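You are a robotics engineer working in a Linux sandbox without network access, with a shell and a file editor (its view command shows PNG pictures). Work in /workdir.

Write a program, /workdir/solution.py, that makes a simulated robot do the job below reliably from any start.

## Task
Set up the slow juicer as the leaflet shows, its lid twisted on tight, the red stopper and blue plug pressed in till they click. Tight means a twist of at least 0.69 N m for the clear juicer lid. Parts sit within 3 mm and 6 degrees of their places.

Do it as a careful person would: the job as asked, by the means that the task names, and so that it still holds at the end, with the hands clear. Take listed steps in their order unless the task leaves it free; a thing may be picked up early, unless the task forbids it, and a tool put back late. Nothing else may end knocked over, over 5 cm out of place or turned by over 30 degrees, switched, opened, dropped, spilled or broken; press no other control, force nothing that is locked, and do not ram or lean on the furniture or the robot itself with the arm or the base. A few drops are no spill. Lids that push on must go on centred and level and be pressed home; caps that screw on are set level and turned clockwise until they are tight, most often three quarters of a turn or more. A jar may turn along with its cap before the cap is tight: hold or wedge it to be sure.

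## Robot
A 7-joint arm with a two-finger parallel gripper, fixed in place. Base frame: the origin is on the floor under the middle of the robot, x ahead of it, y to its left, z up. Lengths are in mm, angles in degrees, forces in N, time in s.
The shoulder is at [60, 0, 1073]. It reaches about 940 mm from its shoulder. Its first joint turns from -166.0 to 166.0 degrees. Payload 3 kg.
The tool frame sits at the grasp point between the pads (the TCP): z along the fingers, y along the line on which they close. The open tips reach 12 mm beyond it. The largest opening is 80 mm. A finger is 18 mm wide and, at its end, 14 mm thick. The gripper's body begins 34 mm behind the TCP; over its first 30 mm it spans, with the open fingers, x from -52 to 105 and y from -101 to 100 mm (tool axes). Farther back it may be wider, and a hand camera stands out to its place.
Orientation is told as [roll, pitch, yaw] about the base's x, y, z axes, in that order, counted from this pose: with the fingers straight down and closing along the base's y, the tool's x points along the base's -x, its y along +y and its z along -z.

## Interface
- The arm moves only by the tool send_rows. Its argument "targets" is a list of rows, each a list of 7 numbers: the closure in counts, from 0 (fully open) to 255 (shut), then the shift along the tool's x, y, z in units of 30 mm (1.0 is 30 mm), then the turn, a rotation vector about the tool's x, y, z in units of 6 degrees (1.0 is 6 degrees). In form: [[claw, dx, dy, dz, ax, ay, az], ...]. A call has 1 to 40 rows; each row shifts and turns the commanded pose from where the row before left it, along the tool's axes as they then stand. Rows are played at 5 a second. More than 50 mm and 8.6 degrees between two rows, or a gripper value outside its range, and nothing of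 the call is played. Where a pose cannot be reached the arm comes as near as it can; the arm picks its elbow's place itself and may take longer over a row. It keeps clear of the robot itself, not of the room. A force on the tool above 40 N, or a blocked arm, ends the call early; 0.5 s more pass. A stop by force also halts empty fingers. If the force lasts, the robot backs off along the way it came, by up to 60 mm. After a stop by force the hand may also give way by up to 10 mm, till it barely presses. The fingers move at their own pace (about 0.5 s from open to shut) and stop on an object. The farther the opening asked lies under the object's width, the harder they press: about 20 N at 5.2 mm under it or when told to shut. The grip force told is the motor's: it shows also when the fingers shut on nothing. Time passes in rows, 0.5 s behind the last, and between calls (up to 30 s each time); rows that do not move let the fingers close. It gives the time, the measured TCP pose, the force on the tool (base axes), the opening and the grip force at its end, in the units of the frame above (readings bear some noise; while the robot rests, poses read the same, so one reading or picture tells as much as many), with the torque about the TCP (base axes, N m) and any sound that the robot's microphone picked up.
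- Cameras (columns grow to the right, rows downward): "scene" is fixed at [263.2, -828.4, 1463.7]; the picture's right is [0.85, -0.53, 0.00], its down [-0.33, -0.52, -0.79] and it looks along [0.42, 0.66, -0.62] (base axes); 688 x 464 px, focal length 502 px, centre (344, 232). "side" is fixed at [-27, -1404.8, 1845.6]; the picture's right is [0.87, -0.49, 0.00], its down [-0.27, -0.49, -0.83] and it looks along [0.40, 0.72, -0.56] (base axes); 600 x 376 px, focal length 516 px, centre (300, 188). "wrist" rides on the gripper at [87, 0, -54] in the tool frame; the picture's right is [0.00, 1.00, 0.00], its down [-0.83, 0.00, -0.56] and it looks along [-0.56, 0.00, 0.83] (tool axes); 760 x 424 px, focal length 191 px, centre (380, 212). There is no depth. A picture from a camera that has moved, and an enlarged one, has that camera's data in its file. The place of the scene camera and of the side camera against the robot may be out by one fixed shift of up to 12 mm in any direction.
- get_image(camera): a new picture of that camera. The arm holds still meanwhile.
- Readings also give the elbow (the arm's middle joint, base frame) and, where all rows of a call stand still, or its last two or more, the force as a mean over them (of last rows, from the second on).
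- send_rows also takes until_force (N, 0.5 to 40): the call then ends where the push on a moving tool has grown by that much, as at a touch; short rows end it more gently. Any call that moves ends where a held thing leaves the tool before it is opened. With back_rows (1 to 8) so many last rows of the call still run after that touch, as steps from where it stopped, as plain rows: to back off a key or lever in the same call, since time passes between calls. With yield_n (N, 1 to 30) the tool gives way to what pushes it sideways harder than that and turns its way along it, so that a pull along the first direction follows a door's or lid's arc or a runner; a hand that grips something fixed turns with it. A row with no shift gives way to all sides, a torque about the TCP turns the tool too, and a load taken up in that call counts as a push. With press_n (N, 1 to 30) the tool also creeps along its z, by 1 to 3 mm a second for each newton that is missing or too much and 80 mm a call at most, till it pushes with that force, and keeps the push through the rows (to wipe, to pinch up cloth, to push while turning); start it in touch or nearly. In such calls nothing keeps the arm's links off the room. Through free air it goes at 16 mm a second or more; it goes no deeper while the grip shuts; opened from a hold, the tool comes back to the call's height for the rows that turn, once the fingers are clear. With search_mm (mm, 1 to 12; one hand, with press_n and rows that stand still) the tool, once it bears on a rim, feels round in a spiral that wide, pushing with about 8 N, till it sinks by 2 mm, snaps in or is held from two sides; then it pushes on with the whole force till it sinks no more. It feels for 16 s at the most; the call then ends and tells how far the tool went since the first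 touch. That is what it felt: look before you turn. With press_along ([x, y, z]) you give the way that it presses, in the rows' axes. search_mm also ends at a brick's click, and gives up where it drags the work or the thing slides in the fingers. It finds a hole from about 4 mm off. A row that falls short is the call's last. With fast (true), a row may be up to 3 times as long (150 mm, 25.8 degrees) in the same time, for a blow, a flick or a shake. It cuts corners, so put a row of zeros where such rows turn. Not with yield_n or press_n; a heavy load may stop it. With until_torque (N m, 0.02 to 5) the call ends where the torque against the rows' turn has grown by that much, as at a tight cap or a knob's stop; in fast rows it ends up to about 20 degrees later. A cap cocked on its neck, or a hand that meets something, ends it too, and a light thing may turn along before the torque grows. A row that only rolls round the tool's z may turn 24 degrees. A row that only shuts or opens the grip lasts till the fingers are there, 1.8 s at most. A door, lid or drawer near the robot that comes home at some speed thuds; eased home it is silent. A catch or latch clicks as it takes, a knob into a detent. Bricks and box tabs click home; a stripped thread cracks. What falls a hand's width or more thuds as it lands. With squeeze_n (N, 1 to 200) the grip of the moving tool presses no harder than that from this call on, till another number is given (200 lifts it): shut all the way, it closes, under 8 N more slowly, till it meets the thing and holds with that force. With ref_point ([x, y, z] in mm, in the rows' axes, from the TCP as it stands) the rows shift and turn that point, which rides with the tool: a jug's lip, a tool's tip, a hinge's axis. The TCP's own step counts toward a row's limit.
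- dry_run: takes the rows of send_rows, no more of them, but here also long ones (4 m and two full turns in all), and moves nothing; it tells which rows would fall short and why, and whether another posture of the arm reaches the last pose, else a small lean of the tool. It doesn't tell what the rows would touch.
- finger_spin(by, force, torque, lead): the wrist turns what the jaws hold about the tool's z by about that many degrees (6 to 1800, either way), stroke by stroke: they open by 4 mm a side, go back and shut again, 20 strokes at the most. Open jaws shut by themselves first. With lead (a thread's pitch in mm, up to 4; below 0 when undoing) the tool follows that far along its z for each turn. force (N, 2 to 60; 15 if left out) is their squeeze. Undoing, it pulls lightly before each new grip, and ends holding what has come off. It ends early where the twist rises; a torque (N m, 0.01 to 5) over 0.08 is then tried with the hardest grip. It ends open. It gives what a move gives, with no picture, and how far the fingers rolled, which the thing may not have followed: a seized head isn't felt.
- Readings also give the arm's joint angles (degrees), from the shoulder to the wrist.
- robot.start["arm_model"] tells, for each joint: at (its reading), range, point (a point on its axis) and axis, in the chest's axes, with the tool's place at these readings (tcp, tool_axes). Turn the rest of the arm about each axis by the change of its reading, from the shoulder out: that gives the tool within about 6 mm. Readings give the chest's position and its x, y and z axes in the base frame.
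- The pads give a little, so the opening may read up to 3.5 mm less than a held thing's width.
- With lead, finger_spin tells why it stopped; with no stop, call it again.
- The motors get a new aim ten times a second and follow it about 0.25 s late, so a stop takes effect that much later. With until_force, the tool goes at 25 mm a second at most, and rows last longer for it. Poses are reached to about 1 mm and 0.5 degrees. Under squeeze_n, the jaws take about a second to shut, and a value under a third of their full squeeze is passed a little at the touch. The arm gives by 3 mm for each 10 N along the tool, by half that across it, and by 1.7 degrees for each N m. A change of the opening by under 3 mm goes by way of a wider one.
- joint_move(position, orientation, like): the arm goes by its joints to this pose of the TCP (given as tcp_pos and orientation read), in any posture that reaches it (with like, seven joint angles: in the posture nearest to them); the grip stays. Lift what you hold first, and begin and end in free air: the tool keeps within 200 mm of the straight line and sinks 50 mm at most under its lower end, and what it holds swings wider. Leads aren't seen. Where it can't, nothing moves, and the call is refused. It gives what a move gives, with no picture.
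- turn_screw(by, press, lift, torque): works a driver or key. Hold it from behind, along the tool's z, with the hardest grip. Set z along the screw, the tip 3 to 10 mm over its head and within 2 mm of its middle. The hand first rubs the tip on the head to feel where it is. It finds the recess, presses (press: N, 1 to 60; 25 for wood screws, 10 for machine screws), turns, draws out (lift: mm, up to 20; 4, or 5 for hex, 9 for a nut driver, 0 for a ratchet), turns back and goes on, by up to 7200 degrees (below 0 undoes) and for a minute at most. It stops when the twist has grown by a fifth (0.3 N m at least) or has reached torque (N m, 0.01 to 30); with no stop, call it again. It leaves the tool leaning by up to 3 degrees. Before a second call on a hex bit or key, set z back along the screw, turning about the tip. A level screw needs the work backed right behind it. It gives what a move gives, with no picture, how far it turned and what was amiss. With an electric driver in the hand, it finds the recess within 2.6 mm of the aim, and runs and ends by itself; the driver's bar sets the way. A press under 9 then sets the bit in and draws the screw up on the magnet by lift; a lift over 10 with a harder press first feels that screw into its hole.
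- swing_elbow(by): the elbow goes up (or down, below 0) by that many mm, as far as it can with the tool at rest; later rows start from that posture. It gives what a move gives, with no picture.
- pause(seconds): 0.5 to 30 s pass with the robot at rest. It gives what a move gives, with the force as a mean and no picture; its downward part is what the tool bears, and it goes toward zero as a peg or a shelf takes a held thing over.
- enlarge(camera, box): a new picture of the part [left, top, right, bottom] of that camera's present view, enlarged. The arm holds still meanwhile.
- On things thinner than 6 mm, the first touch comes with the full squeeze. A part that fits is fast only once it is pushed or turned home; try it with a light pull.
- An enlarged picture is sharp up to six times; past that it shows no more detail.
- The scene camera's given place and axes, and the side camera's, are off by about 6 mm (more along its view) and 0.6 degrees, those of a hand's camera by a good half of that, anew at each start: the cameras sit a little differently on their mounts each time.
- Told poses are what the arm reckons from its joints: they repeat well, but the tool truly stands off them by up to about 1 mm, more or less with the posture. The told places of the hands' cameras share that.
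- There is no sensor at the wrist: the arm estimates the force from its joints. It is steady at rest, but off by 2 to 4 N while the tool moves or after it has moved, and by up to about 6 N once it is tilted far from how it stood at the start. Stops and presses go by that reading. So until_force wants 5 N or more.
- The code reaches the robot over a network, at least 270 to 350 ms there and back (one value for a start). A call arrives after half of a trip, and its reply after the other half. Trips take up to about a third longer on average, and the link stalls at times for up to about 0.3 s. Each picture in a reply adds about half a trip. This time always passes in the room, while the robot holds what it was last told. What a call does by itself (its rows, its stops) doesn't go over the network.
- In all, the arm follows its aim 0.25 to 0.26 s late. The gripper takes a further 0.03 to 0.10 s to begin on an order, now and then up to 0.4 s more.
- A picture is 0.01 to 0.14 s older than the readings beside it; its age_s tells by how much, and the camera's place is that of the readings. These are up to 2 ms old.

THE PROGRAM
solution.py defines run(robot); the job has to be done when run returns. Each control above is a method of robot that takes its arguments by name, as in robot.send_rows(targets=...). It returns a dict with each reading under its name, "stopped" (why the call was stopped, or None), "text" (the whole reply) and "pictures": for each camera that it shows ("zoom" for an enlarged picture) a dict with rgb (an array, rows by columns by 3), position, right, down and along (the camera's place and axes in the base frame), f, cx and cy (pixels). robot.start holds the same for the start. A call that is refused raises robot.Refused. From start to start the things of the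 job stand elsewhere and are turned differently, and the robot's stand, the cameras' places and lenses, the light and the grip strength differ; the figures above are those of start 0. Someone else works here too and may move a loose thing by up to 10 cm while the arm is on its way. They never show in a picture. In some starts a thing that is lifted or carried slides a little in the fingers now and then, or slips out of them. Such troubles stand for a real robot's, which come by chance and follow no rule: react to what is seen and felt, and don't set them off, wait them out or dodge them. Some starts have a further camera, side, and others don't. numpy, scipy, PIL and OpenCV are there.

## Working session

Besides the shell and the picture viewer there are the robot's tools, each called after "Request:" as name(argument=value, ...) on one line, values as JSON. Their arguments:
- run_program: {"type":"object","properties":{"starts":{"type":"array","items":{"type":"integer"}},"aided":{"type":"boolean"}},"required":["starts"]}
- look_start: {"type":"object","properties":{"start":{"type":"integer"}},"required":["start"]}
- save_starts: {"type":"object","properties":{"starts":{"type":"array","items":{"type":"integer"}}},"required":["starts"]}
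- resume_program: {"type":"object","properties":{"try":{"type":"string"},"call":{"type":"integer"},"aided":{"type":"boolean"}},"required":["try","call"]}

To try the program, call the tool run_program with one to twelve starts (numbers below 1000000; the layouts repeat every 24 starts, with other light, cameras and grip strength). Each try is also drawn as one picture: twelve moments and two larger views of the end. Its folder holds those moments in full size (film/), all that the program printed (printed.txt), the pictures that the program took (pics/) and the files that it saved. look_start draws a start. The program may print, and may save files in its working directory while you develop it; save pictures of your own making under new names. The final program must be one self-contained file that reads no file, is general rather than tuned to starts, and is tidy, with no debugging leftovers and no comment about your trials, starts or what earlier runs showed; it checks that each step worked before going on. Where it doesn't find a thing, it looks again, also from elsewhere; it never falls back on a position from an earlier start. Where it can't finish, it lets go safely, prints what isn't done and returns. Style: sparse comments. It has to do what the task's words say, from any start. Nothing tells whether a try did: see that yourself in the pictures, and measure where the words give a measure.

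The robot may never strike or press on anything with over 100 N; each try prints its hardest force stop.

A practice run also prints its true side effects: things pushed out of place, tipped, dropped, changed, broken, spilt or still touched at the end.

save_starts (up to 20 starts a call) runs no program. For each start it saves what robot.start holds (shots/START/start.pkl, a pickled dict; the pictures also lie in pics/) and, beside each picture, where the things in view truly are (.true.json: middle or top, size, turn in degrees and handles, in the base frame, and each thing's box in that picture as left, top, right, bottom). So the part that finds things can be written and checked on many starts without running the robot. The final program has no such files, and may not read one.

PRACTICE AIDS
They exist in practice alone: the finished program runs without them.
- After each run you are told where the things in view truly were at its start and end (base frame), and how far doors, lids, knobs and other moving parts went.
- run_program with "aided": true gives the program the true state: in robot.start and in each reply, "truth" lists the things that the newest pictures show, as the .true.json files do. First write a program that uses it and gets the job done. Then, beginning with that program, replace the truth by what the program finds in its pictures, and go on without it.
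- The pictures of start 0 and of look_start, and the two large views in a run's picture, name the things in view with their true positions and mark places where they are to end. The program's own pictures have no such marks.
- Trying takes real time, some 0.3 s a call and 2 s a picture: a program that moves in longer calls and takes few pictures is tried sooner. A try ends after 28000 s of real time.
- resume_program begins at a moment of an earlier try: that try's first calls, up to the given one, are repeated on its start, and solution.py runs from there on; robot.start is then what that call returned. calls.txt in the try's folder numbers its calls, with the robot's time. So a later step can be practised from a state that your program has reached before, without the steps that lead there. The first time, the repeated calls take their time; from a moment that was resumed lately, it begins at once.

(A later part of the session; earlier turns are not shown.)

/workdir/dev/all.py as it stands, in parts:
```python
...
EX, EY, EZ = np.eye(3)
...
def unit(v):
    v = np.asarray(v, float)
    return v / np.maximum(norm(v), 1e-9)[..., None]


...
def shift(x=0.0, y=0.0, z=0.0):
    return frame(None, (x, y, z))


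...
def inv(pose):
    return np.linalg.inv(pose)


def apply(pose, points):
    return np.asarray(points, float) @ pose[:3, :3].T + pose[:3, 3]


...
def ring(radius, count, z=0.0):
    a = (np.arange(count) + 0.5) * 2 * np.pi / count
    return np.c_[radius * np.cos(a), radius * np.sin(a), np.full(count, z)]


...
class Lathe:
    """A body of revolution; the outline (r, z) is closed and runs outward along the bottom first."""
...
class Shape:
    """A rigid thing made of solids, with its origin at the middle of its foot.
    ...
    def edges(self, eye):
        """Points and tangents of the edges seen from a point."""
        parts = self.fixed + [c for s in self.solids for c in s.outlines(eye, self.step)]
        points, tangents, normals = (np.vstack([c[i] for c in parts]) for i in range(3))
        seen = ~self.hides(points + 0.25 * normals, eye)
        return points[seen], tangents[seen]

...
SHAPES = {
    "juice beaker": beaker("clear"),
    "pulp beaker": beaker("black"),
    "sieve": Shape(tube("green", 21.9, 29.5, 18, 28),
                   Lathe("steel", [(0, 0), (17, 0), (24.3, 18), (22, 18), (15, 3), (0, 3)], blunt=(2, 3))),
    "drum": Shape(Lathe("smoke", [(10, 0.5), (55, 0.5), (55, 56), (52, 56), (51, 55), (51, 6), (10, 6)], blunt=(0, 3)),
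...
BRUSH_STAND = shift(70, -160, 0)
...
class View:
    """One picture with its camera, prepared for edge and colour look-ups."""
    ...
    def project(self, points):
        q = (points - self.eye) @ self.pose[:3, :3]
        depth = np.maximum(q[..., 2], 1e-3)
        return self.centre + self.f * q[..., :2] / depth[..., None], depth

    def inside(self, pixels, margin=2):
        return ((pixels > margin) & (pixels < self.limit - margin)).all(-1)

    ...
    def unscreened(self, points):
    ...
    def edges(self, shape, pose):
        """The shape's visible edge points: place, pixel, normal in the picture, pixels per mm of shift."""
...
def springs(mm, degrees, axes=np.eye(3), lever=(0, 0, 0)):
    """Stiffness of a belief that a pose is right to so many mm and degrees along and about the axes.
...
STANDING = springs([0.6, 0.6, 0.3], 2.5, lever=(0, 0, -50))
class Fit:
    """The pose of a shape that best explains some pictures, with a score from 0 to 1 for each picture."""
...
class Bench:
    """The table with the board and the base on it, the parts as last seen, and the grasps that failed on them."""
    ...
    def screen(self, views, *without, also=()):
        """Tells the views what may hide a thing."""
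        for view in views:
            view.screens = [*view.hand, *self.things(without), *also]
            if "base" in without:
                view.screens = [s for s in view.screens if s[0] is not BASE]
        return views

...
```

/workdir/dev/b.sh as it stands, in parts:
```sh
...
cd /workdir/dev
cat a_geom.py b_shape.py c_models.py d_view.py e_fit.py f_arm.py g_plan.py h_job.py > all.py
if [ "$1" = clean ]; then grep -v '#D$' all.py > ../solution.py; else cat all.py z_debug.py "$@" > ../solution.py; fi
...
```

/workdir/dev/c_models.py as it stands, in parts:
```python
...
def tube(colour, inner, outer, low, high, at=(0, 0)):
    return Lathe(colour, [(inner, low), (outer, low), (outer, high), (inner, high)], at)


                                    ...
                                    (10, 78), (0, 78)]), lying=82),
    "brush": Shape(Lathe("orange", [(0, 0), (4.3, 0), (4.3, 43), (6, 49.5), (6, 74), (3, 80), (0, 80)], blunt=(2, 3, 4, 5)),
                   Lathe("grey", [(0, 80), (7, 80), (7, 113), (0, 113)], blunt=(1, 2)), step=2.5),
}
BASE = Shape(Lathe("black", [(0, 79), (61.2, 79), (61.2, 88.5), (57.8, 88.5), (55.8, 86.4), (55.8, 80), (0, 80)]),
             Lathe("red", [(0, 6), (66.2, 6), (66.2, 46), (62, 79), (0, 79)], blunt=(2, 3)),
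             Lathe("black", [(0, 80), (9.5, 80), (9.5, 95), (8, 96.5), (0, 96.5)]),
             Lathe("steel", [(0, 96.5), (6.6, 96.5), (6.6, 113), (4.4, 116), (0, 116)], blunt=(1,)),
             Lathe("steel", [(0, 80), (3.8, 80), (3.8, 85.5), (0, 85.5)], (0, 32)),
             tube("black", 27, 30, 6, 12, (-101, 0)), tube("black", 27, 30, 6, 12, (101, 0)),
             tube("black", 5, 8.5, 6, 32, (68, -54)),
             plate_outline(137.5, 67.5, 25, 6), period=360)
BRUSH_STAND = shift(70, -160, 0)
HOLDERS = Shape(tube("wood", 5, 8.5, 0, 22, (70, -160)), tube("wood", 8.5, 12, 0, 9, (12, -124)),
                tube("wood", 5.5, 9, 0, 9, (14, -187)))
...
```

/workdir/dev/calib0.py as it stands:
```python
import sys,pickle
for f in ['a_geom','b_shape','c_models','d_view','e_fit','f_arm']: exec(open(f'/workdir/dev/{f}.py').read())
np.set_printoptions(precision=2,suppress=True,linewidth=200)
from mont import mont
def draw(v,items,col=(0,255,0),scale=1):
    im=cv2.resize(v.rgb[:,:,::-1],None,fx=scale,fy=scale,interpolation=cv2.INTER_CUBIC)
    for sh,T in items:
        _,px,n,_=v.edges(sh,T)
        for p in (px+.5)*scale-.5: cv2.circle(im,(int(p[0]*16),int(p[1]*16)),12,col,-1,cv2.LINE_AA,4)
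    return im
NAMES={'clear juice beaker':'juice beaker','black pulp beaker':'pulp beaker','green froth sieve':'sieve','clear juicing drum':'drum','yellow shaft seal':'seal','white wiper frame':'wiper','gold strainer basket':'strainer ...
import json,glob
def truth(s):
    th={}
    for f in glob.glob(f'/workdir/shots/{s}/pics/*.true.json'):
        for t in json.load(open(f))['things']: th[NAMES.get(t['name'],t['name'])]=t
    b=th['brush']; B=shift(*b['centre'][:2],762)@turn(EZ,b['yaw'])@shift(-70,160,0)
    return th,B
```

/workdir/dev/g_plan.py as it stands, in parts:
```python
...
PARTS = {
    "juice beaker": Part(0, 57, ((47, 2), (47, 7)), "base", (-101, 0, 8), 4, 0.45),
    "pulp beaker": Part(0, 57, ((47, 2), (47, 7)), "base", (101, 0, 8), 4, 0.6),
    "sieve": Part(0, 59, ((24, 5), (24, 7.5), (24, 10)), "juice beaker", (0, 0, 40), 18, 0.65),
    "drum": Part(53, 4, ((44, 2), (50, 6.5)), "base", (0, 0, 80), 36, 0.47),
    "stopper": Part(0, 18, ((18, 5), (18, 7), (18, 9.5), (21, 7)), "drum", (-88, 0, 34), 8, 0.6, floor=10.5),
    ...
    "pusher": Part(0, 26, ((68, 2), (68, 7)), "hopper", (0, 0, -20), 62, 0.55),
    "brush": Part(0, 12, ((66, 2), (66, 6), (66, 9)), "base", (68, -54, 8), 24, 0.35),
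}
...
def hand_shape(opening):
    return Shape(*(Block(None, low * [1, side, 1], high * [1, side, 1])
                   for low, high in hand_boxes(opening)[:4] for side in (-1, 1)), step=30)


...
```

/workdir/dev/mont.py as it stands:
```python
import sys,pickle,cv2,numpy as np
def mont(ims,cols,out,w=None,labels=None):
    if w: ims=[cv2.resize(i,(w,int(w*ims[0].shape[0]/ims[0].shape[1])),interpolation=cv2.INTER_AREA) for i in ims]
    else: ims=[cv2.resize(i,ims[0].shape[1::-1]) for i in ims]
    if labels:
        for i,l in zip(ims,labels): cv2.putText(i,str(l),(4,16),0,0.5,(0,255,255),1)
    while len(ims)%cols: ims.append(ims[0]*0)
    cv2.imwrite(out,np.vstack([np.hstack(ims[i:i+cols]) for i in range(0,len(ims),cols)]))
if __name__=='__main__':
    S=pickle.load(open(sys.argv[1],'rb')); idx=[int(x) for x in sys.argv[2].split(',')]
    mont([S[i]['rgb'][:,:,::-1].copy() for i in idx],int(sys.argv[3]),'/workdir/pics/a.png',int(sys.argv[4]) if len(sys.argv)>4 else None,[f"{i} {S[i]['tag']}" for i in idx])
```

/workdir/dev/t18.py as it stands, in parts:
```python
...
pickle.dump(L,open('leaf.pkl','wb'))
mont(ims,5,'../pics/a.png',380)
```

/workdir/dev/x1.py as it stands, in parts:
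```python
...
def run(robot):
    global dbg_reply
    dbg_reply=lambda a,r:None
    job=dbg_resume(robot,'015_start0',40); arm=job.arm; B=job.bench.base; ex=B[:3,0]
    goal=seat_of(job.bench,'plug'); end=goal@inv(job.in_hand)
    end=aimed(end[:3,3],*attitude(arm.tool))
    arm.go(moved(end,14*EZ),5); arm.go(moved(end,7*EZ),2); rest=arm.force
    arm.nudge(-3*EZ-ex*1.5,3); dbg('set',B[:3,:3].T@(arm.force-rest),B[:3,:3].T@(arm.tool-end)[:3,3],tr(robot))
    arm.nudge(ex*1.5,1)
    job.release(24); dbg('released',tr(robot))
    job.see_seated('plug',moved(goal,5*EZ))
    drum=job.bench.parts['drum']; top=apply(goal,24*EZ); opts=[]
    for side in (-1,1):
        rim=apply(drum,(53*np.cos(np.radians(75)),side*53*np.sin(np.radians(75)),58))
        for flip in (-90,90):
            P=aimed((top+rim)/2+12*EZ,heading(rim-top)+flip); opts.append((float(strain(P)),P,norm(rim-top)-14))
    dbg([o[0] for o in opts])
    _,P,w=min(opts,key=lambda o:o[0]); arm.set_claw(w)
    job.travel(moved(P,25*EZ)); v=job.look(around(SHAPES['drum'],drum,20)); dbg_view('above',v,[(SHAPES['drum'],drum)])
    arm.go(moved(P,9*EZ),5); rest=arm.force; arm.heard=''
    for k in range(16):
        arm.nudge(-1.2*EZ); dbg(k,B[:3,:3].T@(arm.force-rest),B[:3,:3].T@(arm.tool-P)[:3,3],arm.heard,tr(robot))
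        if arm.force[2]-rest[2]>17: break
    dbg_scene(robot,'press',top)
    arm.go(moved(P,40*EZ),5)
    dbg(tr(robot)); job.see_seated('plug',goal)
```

View /workdir/pics/a.png

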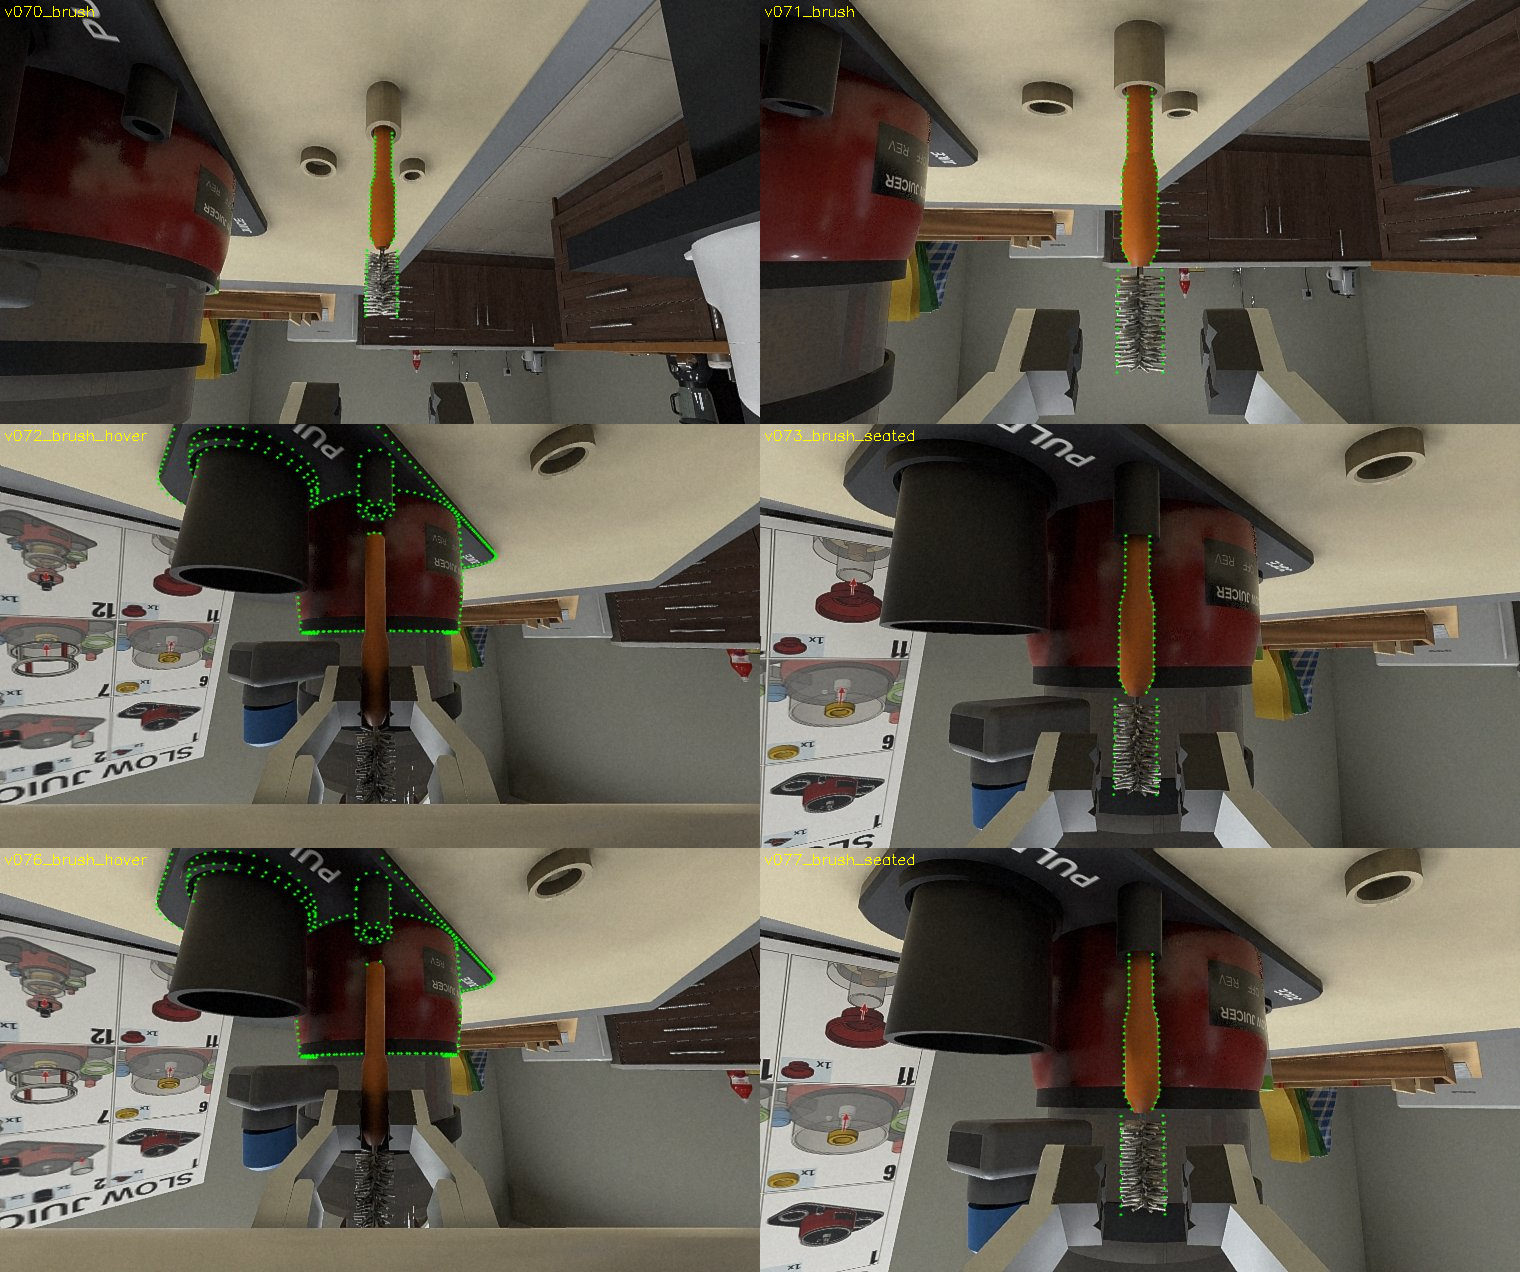

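```bash
cd /workdir/dev && ls ../runs/015_start0/pics | tail -3; cat > rl.py <<'E'
from calib0 import *
exec(open('g_plan.py').read())
def load(run,k):
    run=glob.glob(f'/workdir/runs/{run}*')[0]
    m=pickle.load(open(run+'/meta.pkl','rb'))[k]
    f=sorted(glob.glob(run+'/pics/*zoom*.png'))[k]
    rgb=cv2.imread(f)[:,:,::-1]
    v=View(dict(rgb=rgb,f=m['f'],cx=m['cx'],cy=m['cy'],right=EX,down=EY,along=EZ,position=EZ),m['tool'],m['mount'])
    v.hand=[(hand_shape(m['width']),m['tool'])]
    return v,m
E
cat > t21.py <<'E'
from rl import *
ims=[]
for k in (93,94,96):
    v,m=load('015_start0',k); P=m['base']@(BRUSH_STAND if k<95 else shift(68,-54,8))
    d=unit((v.eye-P[:3,3])*[1,1,0]); s=np.cross(EZ,d)
    zs=np.arange(120,-5,-0.2); us=np.arange(-14,14.01,0.1)
    pts=P[:3,3]+zs[:,None,None]*EZ+us[None,:,None]*s
    px=v.project(pts)[0].astype(np.float32); im=cv2.remap(v.rgb,px,None,cv2.INTER_CUBIC)
    hsv=cv2.cvtColor(im,cv2.COLOR_RGB2HSV).astype(float); o=(hsv[...,1]>150)&(hsv[...,0]>5)&(hsv[...,0]<22)
    print(k,'eye',(v.eye-P[:3,3])@np.array([d,s,EZ]).T)
    print([(int(round(z)),round(o[i].sum()*.05,1),round(us[o[i]].mean(),1)) for i,z in enumerate(zs) if i%15==0 and o[i].sum()>10])
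    im=im[:,:,::-1].copy()
    for z in range(0,120,10): cv2.putText(im,f'-{z}',(0,int((120-z)*5)+4),0,0.4,(0,255,0))
    for sh in SHAPES['brush'].solids:
        for sg in (-1,1): cv2.polylines(im,[np.int32([(140+sg*r*10,(120-z)*5) for r,z in sh.a])],False,(0,255,0),1)
    ims.append(im)
cv2.imwrite('../pics/a.png',np.hstack(ims))
E
python3 t21.py | sed 's/np.float64//g'
```

```text
622_zoom.png
624_zoom.json
624_zoom.png
93 eye [132.91  -0.   126.57]
[(81, (3.2), (0.9)), (78, (4.8), (0.8)), (75, (5.8), (0.8)), (72, (5.8), (0.8)), (69, (5.8), (0.8)), (66, (5.9), (0.9)), (63, (5.9), (0.9)), (60, (5.8), (0.9)), (57, (5.9), (0.9)), (54, (5.8), (0.9)), (51, (5.8), (0.9)), (48, (5.4), (0.9)), (45, (4.6), (0.3)), (42, (4.2), (0.9)), (39, (4.2), (0.9)), (36, (4.2), (0.9)), (33, (4.2), (0.8)), (30, (4.2), (0.8)), (27, (4.2), (0.8)), (24, (4.2), (0.8)), (21, (4.6), (1.1)), (18, (4.0), (1.0))]
94 eye [133.94  -0.    78.56]
[(81, (3.2), (1.0)), (78, (5.6), (1.1)), (75, (6.6), (0.9)), (72, (6.4), (1.2)), (69, (6.3), (1.3)), (66, (6.6), (1.1)), (63, (6.2), (0.7)), (60, (6.1), (0.7)), (57, (5.9), (0.9)), (54, (5.9), (1.0)), (51, (6.0), (0.9)), (48, (5.4), (0.9)), (45, (4.4), (0.9)), (42, (4.4), (0.9)), (39, (4.4), (0.8)), (36, (4.4), (0.8)), (33, (4.4), (0.9)), (30, (4.4), (0.7)), (27, (4.3), (0.8)), (24, (4.3), (0.8)), (21, (4.4), (1.2))]
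96 eye [133.12   0.    70.95]
[(81, (2.7), (0.4)), (78, (5.4), (0.5)), (75, (6.6), (0.4)), (72, (6.6), (1.1)), (69, (6.3), (0.4)), (66, (6.0), (0.4)), (63, (6.1), (0.3)), (60, (6.2), (0.5)), (57, (6.3), (0.5)), (54, (6.2), (0.2)), (51, (6.2), (0.2)), (48, (5.6), (0.4)), (45, (5.0), (0.7)), (42, (5.2), (1.2)), (39, (5.3), (0.2)), (36, (6.9), (-2.3)), (33, (7.1), (-1.0)), (30, (6.7), (0.7)), (27, (4.4), (-0.1)), (24, (3.2), (-0.2)), (15, (0.9), (-10.8))]
```

View /workdir/pics/a.png

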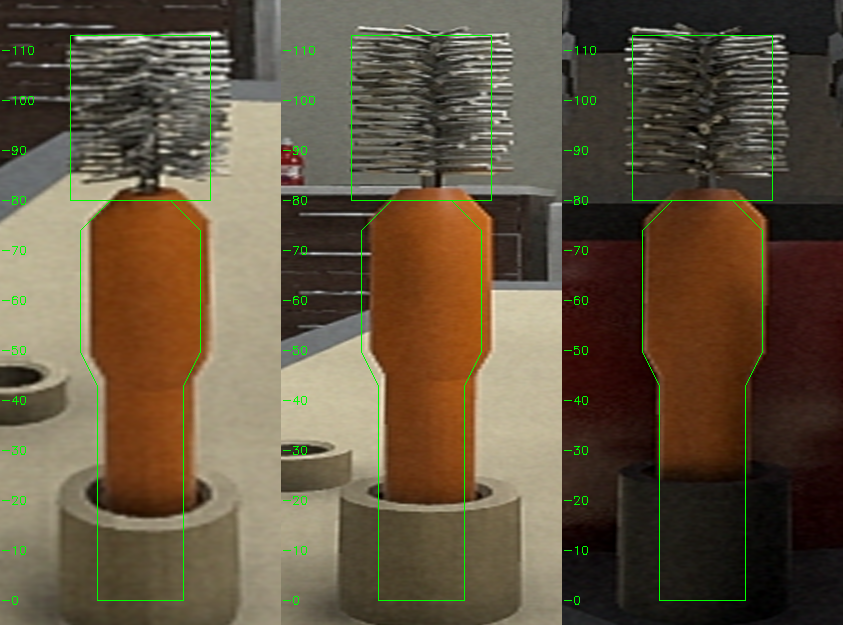

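```bash
cd /workdir/dev && python3 - <<'E'
import re
s=open('c_models.py').read()
s=s.replace('''Lathe("orange", [(0, 0), (4.3, 0), (4.3, 43), (6, 49.5), (6, 74), (3, 80), (0, 80)], blunt=(2, 3, 4, 5)),
                   Lathe("grey", [(0, 80), (7, 80), (7, 113), (0, 113)], blunt=(1, 2)), step=2.5),''','''Lathe("orange", [(0, 0), (4.5, 0), (4.5, 44), (6, 50), (6, 76), (3, 82), (0, 82)], blunt=(2, 3, 4)),
                   Lathe("grey", [(0, 85), (7.8, 85), (7.8, 113), (0, 113)], blunt=(1, 2)), step=2.5),''')
s=s.replace('tube("black", 5, 8.5, 6, 32, (68, -54))','tube("black", 6.2, 9, 6, 34, (68, -54))').replace('tube("wood", 5, 8.5, 0, 22, (70, -160))','tube("wood", 6.2, 9, 0, 22, (70, -160))')
open('c_models.py','w').write(s)
s=open('g_plan.py').read()
s=s.replace('"base", (68, -54, 8), 24, 0.35)','"base", (68, -54, 8), 26, 0.4)')
open('g_plan.py','w').write(s)
E
cat > t22.py <<'E'
from rl import *
sh=SHAPES['brush']; ims=[]
def pp(P,ref):
    q=inv(ref)@P; return f"{q[:3,3]} tilt {np.degrees(q[:2,2])}"
v,m=load('015_start0',95); bench=Bench(m['base'],m['leaflet'],m['parts']); B=m['base']; S=B@BRUSH_STAND
vs=[load('015_start0',k)[0] for k in range(4,9)]
b0=Bench(B,m['leaflet'],load('015_start0',10)[1]['parts'])
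for bel in (STANDING,springs([2,2,.3],1,lever=(0,0,-50))):
    f=Fit(sh,S,b0.screen(vs,'brush'),3,bel); print('survey',f.scores,pp(f.pose,S))
    w=bench.screen([load('015_start0',k)[0] for k in (92,93,94)],'brush')
    f=Fit(sh,S,w,3,bel); print('close',f.scores,pp(f.pose,S))
    f=Fit(sh,S,w[1:],3,bel); print('close',f.scores,pp(f.pose,S))
for k in (95,100,105,111,116):
    v,m=load('015_start0',k); P=v.tool@m['in_hand']; bench.screen([v],'brush'); lever=v.tool[:3,3]-apply(P,sh.middle)
    f=Fit(sh,P,[v],3,springs([2,.5,2],[2,4,2],v.tool[:3,:3],lever)); print(k,f.score,pp(f.pose,P)); ims.append(draw(v,[(sh,f.pose)],scale=2)[100:700,560:960])
for k in (96,101,107,112):
    v,m=load('015_start0',k); P=B@PARTS['brush'].seat; bench.screen([v],'brush')
    f=Fit(sh,P,[v],3,springs(5,5)); print(k,f.score,pp(f.pose,P))
for k in (0,1,2,3,95):
    v,m=load('015_start0',k); v.pose=v.tool@load('015_start0',95)[1]['mount']; c=v.project(apply(B,(68,-54,30)))[0]*4; x,y=int(c[0]),int(c[1])
    ims.append(cv2.copyMakeBorder(draw(v,[(BASE,B)],scale=4),300,300,300,300,0)[y:y+600,x+100:x+500])
cv2.imwrite('../pics/a.png',np.vstack([np.hstack(ims[:5]),np.hstack(ims[5:])]))
E
python3 t22.py
```

```text
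survey [0.   0.38 0.14 0.34 0.63] [-0.01  0.05  0.03] tilt [ 0.15 -0.13]
close [0.   0.64 0.55] [-0.12  0.48  0.05] tilt [-0.05  0.18]
close [0.64 0.55] [-0.12  0.48  0.05] tilt [-0.05  0.18]
survey [0.   0.39 0.12 0.33 0.63] [0.14 0.08 0.03] tilt [ 0.03 -0.14]
close [0.   0.63 0.56] [-0.38  0.71  0.04] tilt [0.05 0.11]
close [0.63 0.55] [-0.37  0.71  0.04] tilt [0.06 0.1 ]
95 0.45286214447423995 [ 3.23  0.32 -0.37] tilt [-2.24 -0.12]
100 0.4379841049433638 [-1.21 -0.96  0.89] tilt [1.07 0.85]
105 0.4027096241118362 [-2.57 -0.92  1.14] tilt [1.87 0.73]
111 0.45768957252414966 [ 2.38 -0.19  0.55] tilt [-1.51  0.31]
116 0.4948553241263495 [ 0.9   1.32 -0.48] tilt [-0.65 -1.01]
96 0.5394105604518804 [ 1.83 -1.66  0.03] tilt [-0.15  0.52]
101 0.5387649758327202 [ 1.77 -0.5   0.12] tilt [-1.36 -0.61]
107 0.5411619489768261 [ 0.64 -0.3  -0.06] tilt [ 0.51 -0.15]
112 0.5359520897926046 [ 2.11 -1.55 -0.02] tilt [ 0.54 -0.19]
```

View /workdir/pics/a.png

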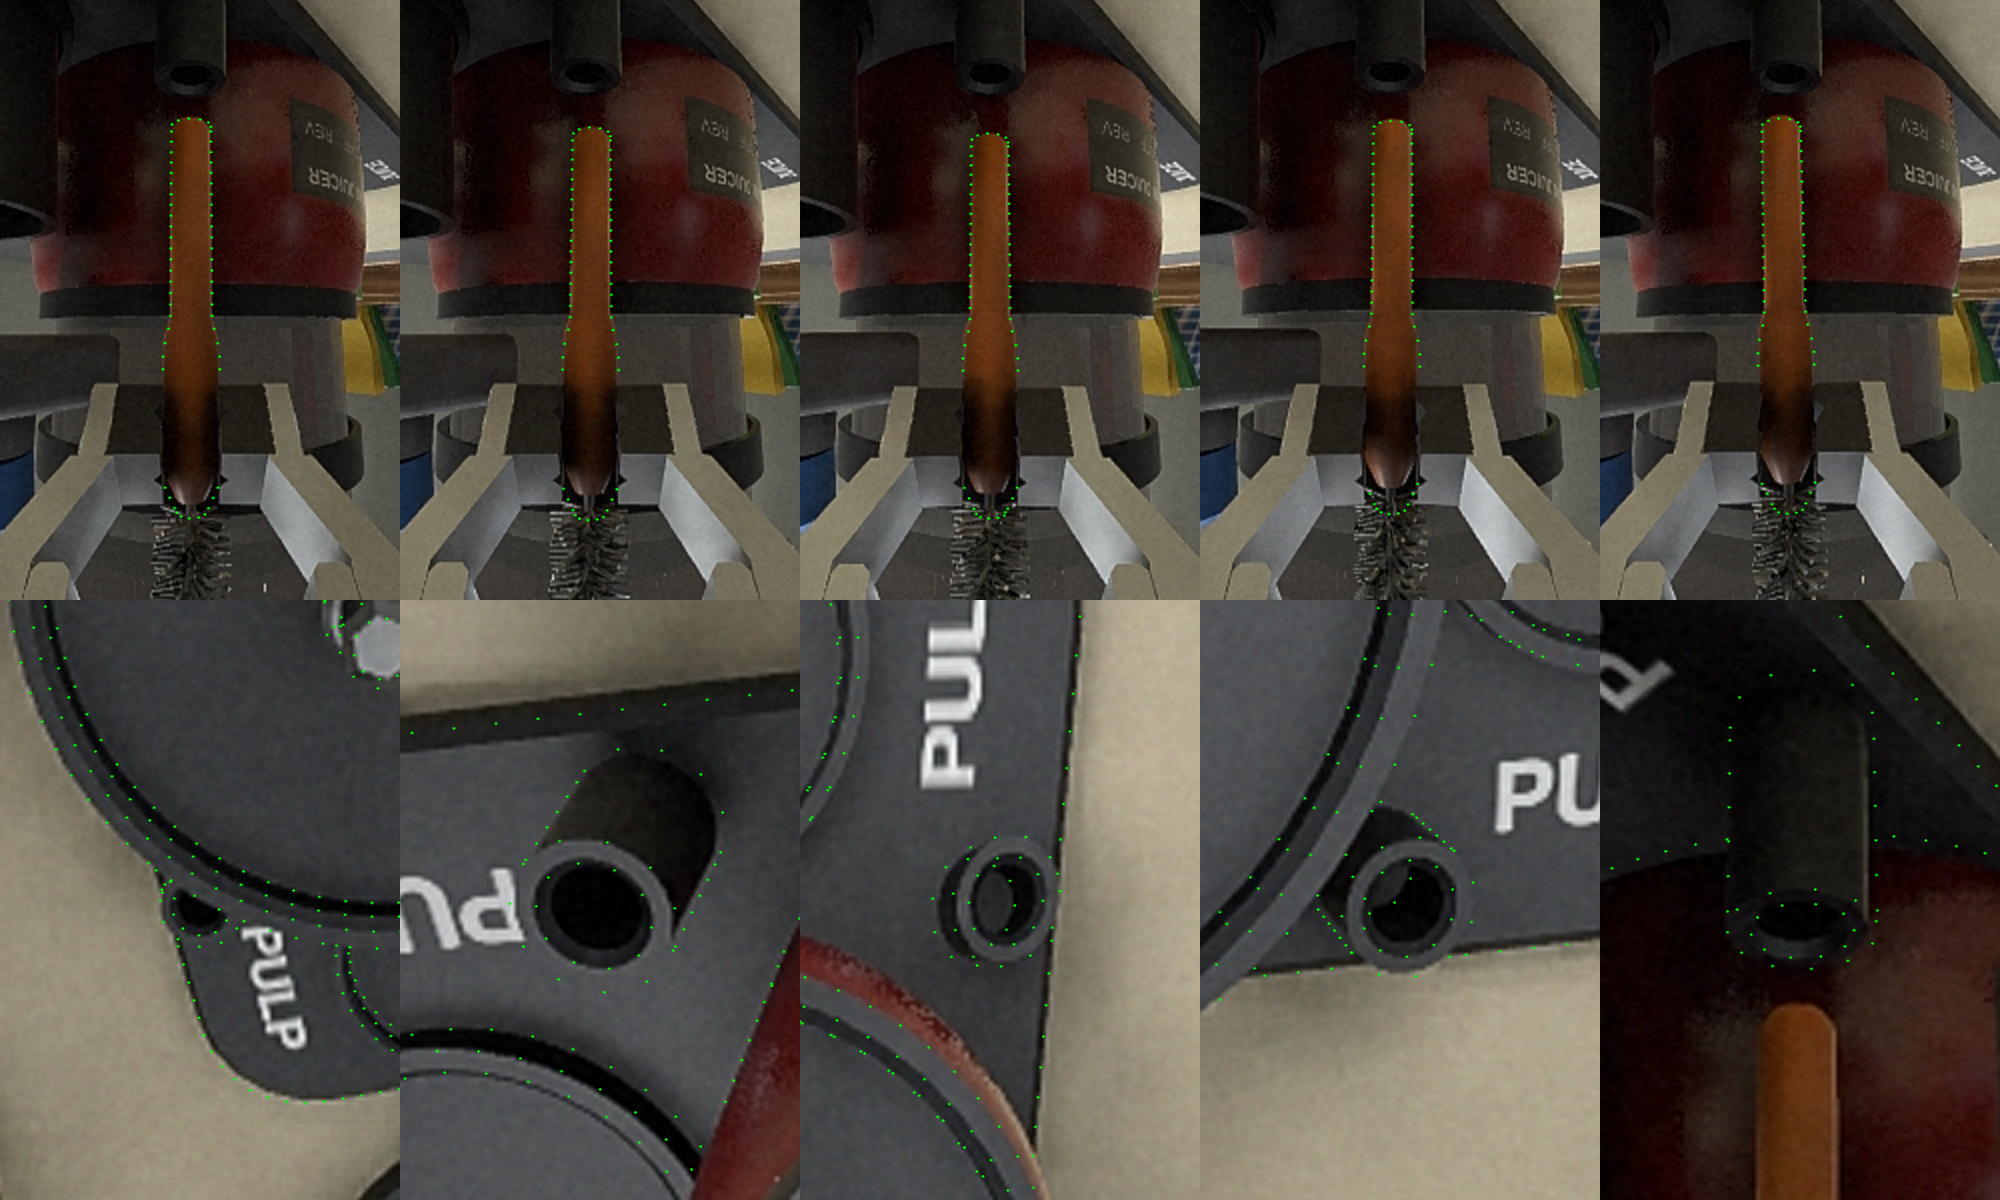

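```bash
cd /workdir/dev && cat > t23.py <<'E'
from rl import *
for run in ('015_start0','015_start4'):
    m=load(run,12)[1]; B=m['base']; vs=[]
    n=len(pickle.load(open(f'../runs/{run}/meta.pkl','rb')))
    for k in range(0,min(n,97)):
        v,mm=load(run,k); v.pose=v.tool@m['mount']; p=apply(B,(68,-54,33)); px,d=v.project(p)
        if not v.inside(px,30) or v.f/d<2.2: continue
        v.screens=[(Shape(*BASE.solids[:2]),B)]+v.hand+[(SHAPES[a],P) for a,P in (mm['parts'] or {}).items()]+([(SHAPES[mm['held']],v.tool@mm['in_hand'])] if mm['held'] else [])
        if v.unscreened(p+ring(8,8)).all() and k<95: vs.append(v)
    print(run,len(vs))
    for ri,ro in ((6,8.5),(6.5,8.5),(6,9),(6.5,9),(5.5,8.5)):
        sh=Shape(Lathe('black',[(ri,-24),(ro,-24),(ro,0),(ri,0)],blunt=(0,1)),step=1.5)
        f=Fit(sh,B@shift(68,-54,33),vs,2,springs(5,0.01)); print(ri,ro,round(f.score,3),(inv(B)@f.pose)[:3,3])
E
python3 t23.py
```

```text
015_start0 8
6 8.5 0.6 [ 68.19 -53.4   34.22]
6.5 8.5 0.651 [ 68.11 -53.39  34.17]
6 9 0.461 [ 67.93 -53.32  33.96]
6.5 9 0.513 [ 67.86 -53.33  33.76]
5.5 8.5 0.537 [ 68.16 -53.41  34.08]
015_start4 6
6 8.5 0.571 [ 67.94 -54.23  34.55]
6.5 8.5 0.577 [ 67.63 -54.27  33.96]
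6 9 0.448 [ 67.73 -54.65  34.32]
6.5 9 0.433 [ 67.06 -54.49  33.18]
5.5 8.5 0.499 [ 67.71 -54.31  33.99]
```

```bash
cd /workdir/dev && sed -i 's/tube("black", 6.2, 9, 6, 34, (68, -54))/tube("black", 6.4, 8.5, 6, 34, (68, -54))/; s/tube("wood", 6.2, 9, 0, 22/tube("wood", 6.4, 8.8, 0, 22/' c_models.py && cat > t24.py <<'E'
from rl import *
def pp(P,ref):
    q=inv(ref)@P; return f"{q[:3,3]} tilt {np.degrees(q[:2,2])}"
v,m=load('015_start0',95); bench=Bench(m['base'],m['leaflet'],m['parts']); B=m['base']; S=B@BRUSH_STAND
P=v.tool@m['in_hand']; d=unit((v.eye-P[:3,3])*[1,1,0]); s=np.cross(EZ,d); print((v.eye-P[:3,3])@np.array([d,s,EZ]).T, m['in_hand'])
zs=np.arange(120,-8,-0.125); us=np.arange(-14,14.01,0.125)
px=v.project(P[:3,3]+zs[:,None,None]*EZ+us[None,:,None]*s)[0].astype(np.float32); im=cv2.remap(v.rgb,px,None,cv2.INTER_CUBIC)[:,:,::-1].copy()
im=np.uint8(255*(im/255.)**.6)
for z in range(0,120,10): cv2.putText(im,f'-{z}',(0,int((120-z)*8)+4),0,0.4,(0,255,0))
for p in v.edges(SHAPES['brush'],P)[0]:
    r=p-v.eye; q=v.eye+r*((P[:3,3]-v.eye)@d)/(r@d)-P[:3,3]; cv2.circle(im,(int((q@s+14)*8),int((120-q[2])*8)),1,(0,255,0),-1)
cv2.imwrite('../pics/a.png',im)
for r0,h in ((4.5,0.01),(3.5,1),(3,1.5),(2.5,2)):
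  for r in (4.5,4.4):
    sh=Shape(Lathe("orange", [(0, 0),(r0-4.5+r,0), (r, h), (r, 44), (6, 50), (6, 76), (3, 82), (0, 82)], blunt=(2, 3, 4,5)),Lathe("grey", [(0, 85), (7.8, 85), (7.8, 113), (0, 113)], blunt=(1, 2)), step=2.5)
    bench.screen([v],'brush'); lever=v.tool[:3,3]-apply(P,sh.middle)
    f=Fit(sh,P,[v],3,springs([2,.5,2],[2,4,2],v.tool[:3,:3],lever)); print(r0,r,round(f.score,2),pp(f.pose,P))
E
python3 t24.py
```

```text
[100.8    0.    44.77] [[ 0.69  0.12 -0.71 46.44]
 [ 0.17 -0.99 -0.    0.05]
 [-0.7  -0.12 -0.71 51.72]
 [ 0.    0.    0.    1.  ]]
4.5 4.5 0.45 [ 3.19  0.32 -0.4 ] tilt [-2.24 -0.13]
4.5 4.4 0.39 [ 4.2   0.49 -0.08] tilt [-2.71 -0.21]
3.5 4.5 0.48 [ 3.3   0.35 -1.04] tilt [-2.58 -0.21]
3.5 4.4 0.42 [ 5.29  0.66 -0.13] tilt [-3.33 -0.3 ]
3 4.5 0.48 [ 3.85  0.46 -1.04] tilt [-2.91 -0.28]
3 4.4 0.41 [ 4.21  0.39 -0.98] tilt [-3.33 -0.19]
2.5 4.5 0.48 [ 4.4   0.57 -1.09] tilt [-3.24 -0.36]
2.5 4.4 0.44 [ 4.8   0.61 -1.01] tilt [-3.58 -0.38]
```

View /workdir/pics/a.png

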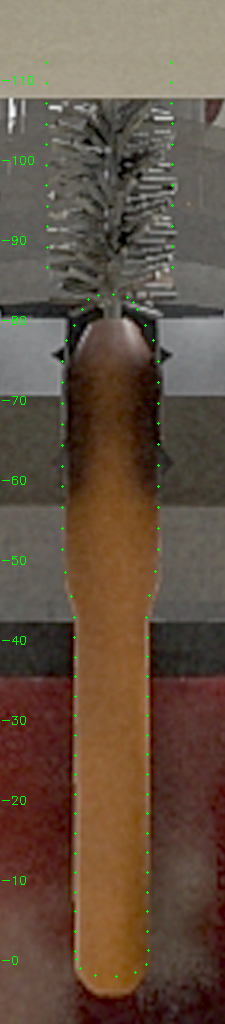

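```bash
cd /workdir && for r in 015_start0 015_start4; do echo $r; grep -E "^    check|^MOVE|^locate|not found" runs/$r/log.txt | awk '/^MOVE/{print "   => " $2; next} /check/{ if ($(NF-1)<0.75) printf "%s:%s(%s) ", $2,$(NF-1),$NF; next} {print "\n  " $0}' | cut -c1-200 | sed -n 1,90p | grep -v '^$'; done | head -120
```

```text
015_start0
  locate brush [0.37, 0.34] d=[  69.8 -159.3    2.3] tilt=0.9 yaw=0.0
  locate hopper [0.54] d=[389.6  30.5  -1.9] tilt=0.8 yaw=-0.0
  locate sieve [0.78] d=[ 417.8 -193.1   -0.4] tilt=0.1 yaw=-90.0
  locate strainer [0.71] d=[-250.4 -177.2    1.4] tilt=0.1 yaw=-0.0
  locate auger [0.26, 0.36] d=[ 155.4 -163.8   97.5] tilt=170.1 yaw=-179.6
  locate seal [0.6] d=[ -34.2 -114.3    0.5] tilt=0.5 yaw=0.0
  locate plug [0.59] d=[  29.7 -195.8    0.8] tilt=3.6 yaw=0.0
  locate stopper [0.63] d=[-111.8 -246.9  -11.5] tilt=0.7 yaw=-0.0
  locate wiper [0.62] d=[-411.4 -140.2    2.6] tilt=0.1 yaw=159.2
  locate lid [0.43] d=[214.7   2.7  -0.4] tilt=0.3 yaw=0.0
  locate drum [0.49] d=[-298.7   67.3    2.3] tilt=0.7 yaw=-114.4
  locate pulp beaker [0.6] d=[429.  -88.1  -4.5] tilt=21.0 yaw=-0.0
  locate pusher [0.66] d=[ 300.9 -149.9   -1.2] tilt=0.1 yaw=0.0
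  locate juice beaker [0.48] d=[-122.4 -155.     0.2] tilt=0.4 yaw=-0.0
auger:0.23(0.97) 
  locate auger [0.46] d=[ 144.1 -160.1    4.9] tilt=0.4 yaw=-0.0
   => juice
   => pulp
auger:0.72(1.0)    => sieve
   => drum
  locate stopper [0.57] d=[-111.2 -247.1  -12.2] tilt=1.2 yaw=-89.9
   => stopper
brush:0.0(0.0)    => plug
   => plug
brush:0.64(1.0)    => seal
   => wiper
   => strainer
   => auger
   => lid
  locate lid [0.34] d=[236.9 -93.4  -0.2] tilt=0.2 yaw=0.0
   => lid
hopper:0.66(1.0)    => hopper
   => pusher
brush:0.0(0.0)    => brush
   => brush
   => brush
   => brush
   => brush
   => brush
  locate brush [0.29, 0.02] d=[ 264.1 -233.6    1.4] tilt=6.7 yaw=0.4
brush:0.0(0.0)    => brush
  locate brush [0.12, 0.03, 0.58] d=[ 177.2 -212.6    5. ] tilt=88.0 yaw=61.0
   => brush
   => brush
015_start4
  locate brush [0.3, 0.29] d=[  70.5 -162.     1.4] tilt=1.4 yaw=0.1
  locate hopper [0.4, 0.27] d=[413.8  20.2   0.2] tilt=0.6 yaw=-0.0
  locate sieve [0.73] d=[ 207.8 -221.6   -0.1] tilt=0.2 yaw=-90.0
  locate strainer [0.56] d=[-230.8 -118.6   -0.2] tilt=0.3 yaw=-0.0
  locate auger [0.45] d=[ 127.3 -130.2    0.1] tilt=0.6 yaw=-0.0
  locate seal [0.58] d=[ -90.7 -118.3    0.5] tilt=0.6 yaw=0.0
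  locate plug [0.58] d=[ 124.5 -227.4    0.3] tilt=1.4 yaw=0.0
  locate stopper [0.55] d=[-159.7 -194.5    0.6] tilt=1.8 yaw=-0.0
  locate wiper [0.63] d=[-408.3 -174.1    1.1] tilt=0.1 yaw=159.4
  locate lid [0.35] d=[227.6  28.9  -0.2] tilt=0.3 yaw=0.0
  locate drum [0.43] d=[-383.7   63.8   -0.9] tilt=0.4 yaw=-52.9
  locate pulp beaker [0.53] d=[ 479.3 -147.5  -12.8] tilt=0.4 yaw=0.0
  locate pusher [0.53] d=[ 338.6 -112.4   -0.5] tilt=0.4 yaw=-0.0
  locate juice beaker [0.39] d=[-222.9 -234.3   -1.2] tilt=24.1 yaw=-90.0
   => juice
hopper:0.48(1.0) 
  locate hopper [0.38, 0.38] d=[413.6  21.5   0. ] tilt=1.0 yaw=-90.1
   => pulp
  locate auger [0.44] d=[ 127.8 -131.6    2.3] tilt=2.5 yaw=-0.0
   => sieve
  locate stopper [0.53] d=[-158.3 -193.6    5.3] tilt=6.3 yaw=-92.2
   => drum
   => stopper
brush:0.57(1.0) 
  locate brush [0.19, 0.18, 0.2] d=[ 54.4 -62.9  -0.2] tilt=16.0 yaw=-134.4
    not found again brush
   => plug
brush:0.0(0.0) 
  locate pusher [0.46] d=[ 343.1 -112.6   -0.9] tilt=2.8 yaw=-0.0
   => plug
  locate plug [0.18, 0.21] d=[174.2 -54.1   6.6] tilt=19.3 yaw=0.6
  locate plug [0.14, 0.18] d=[176.  -55.4   4.5] tilt=9.4 yaw=-179.7
  locate plug [0.2, 0.21] d=[170.9 -54.4   6.4] tilt=20.8 yaw=-131.4
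  TROUBLE the plug was not found t 399.8
  locate plug [0.16, 0.17] d=[167.7 -54.6   6.3] tilt=31.9 yaw=1.0
  locate plug [0.19, 0.2] d=[170.2 -55.5   5.7] tilt=18.8 yaw=-0.1
  TROUBLE the plug was not found t 434.0
  locate plug [0.15, 0.15] d=[167.8 -53.9   8.3] tilt=33.2 yaw=5.0
  locate plug [0.22, 0.21] d=[170.8 -53.6   6.5] tilt=23.3 yaw=2.2
  TROUBLE the plug was not found t 467.8
  locate plug [0.17, 0.17] d=[169.1 -55.2   7.5] tilt=27.4 yaw=3.4
  locate plug [0.21, 0.19] d=[170.1 -53.5   7.1] tilt=27.2 yaw=2.9
  TROUBLE the plug was not found t 502.6
  locate plug [0.16, 0.17] d=[176.3 -57.1   5.8] tilt=8.1 yaw=-179.8
  locate plug [0.19, 0.21] d=[170.3 -54.5   5.8] tilt=21.9 yaw=-0.1
  TROUBLE the plug was not found t 537.6
  locate plug [0.16, 0.17] d=[170.  -49.4   9.2] tilt=38.6 yaw=-133.4
  locate plug [0.18, 0.22] d=[169.8 -54.1   7. ] tilt=24.5 yaw=-90.6
  TROUBLE the plug was not found t 571.6
  locate plug [0.16, 0.15] d=[169.4 -53.9   7.4] tilt=30.3 yaw=3.8
  locate plug [0.2, 0.2] d=[169.8 -53.6   6.1] tilt=26.3 yaw=3.1
```

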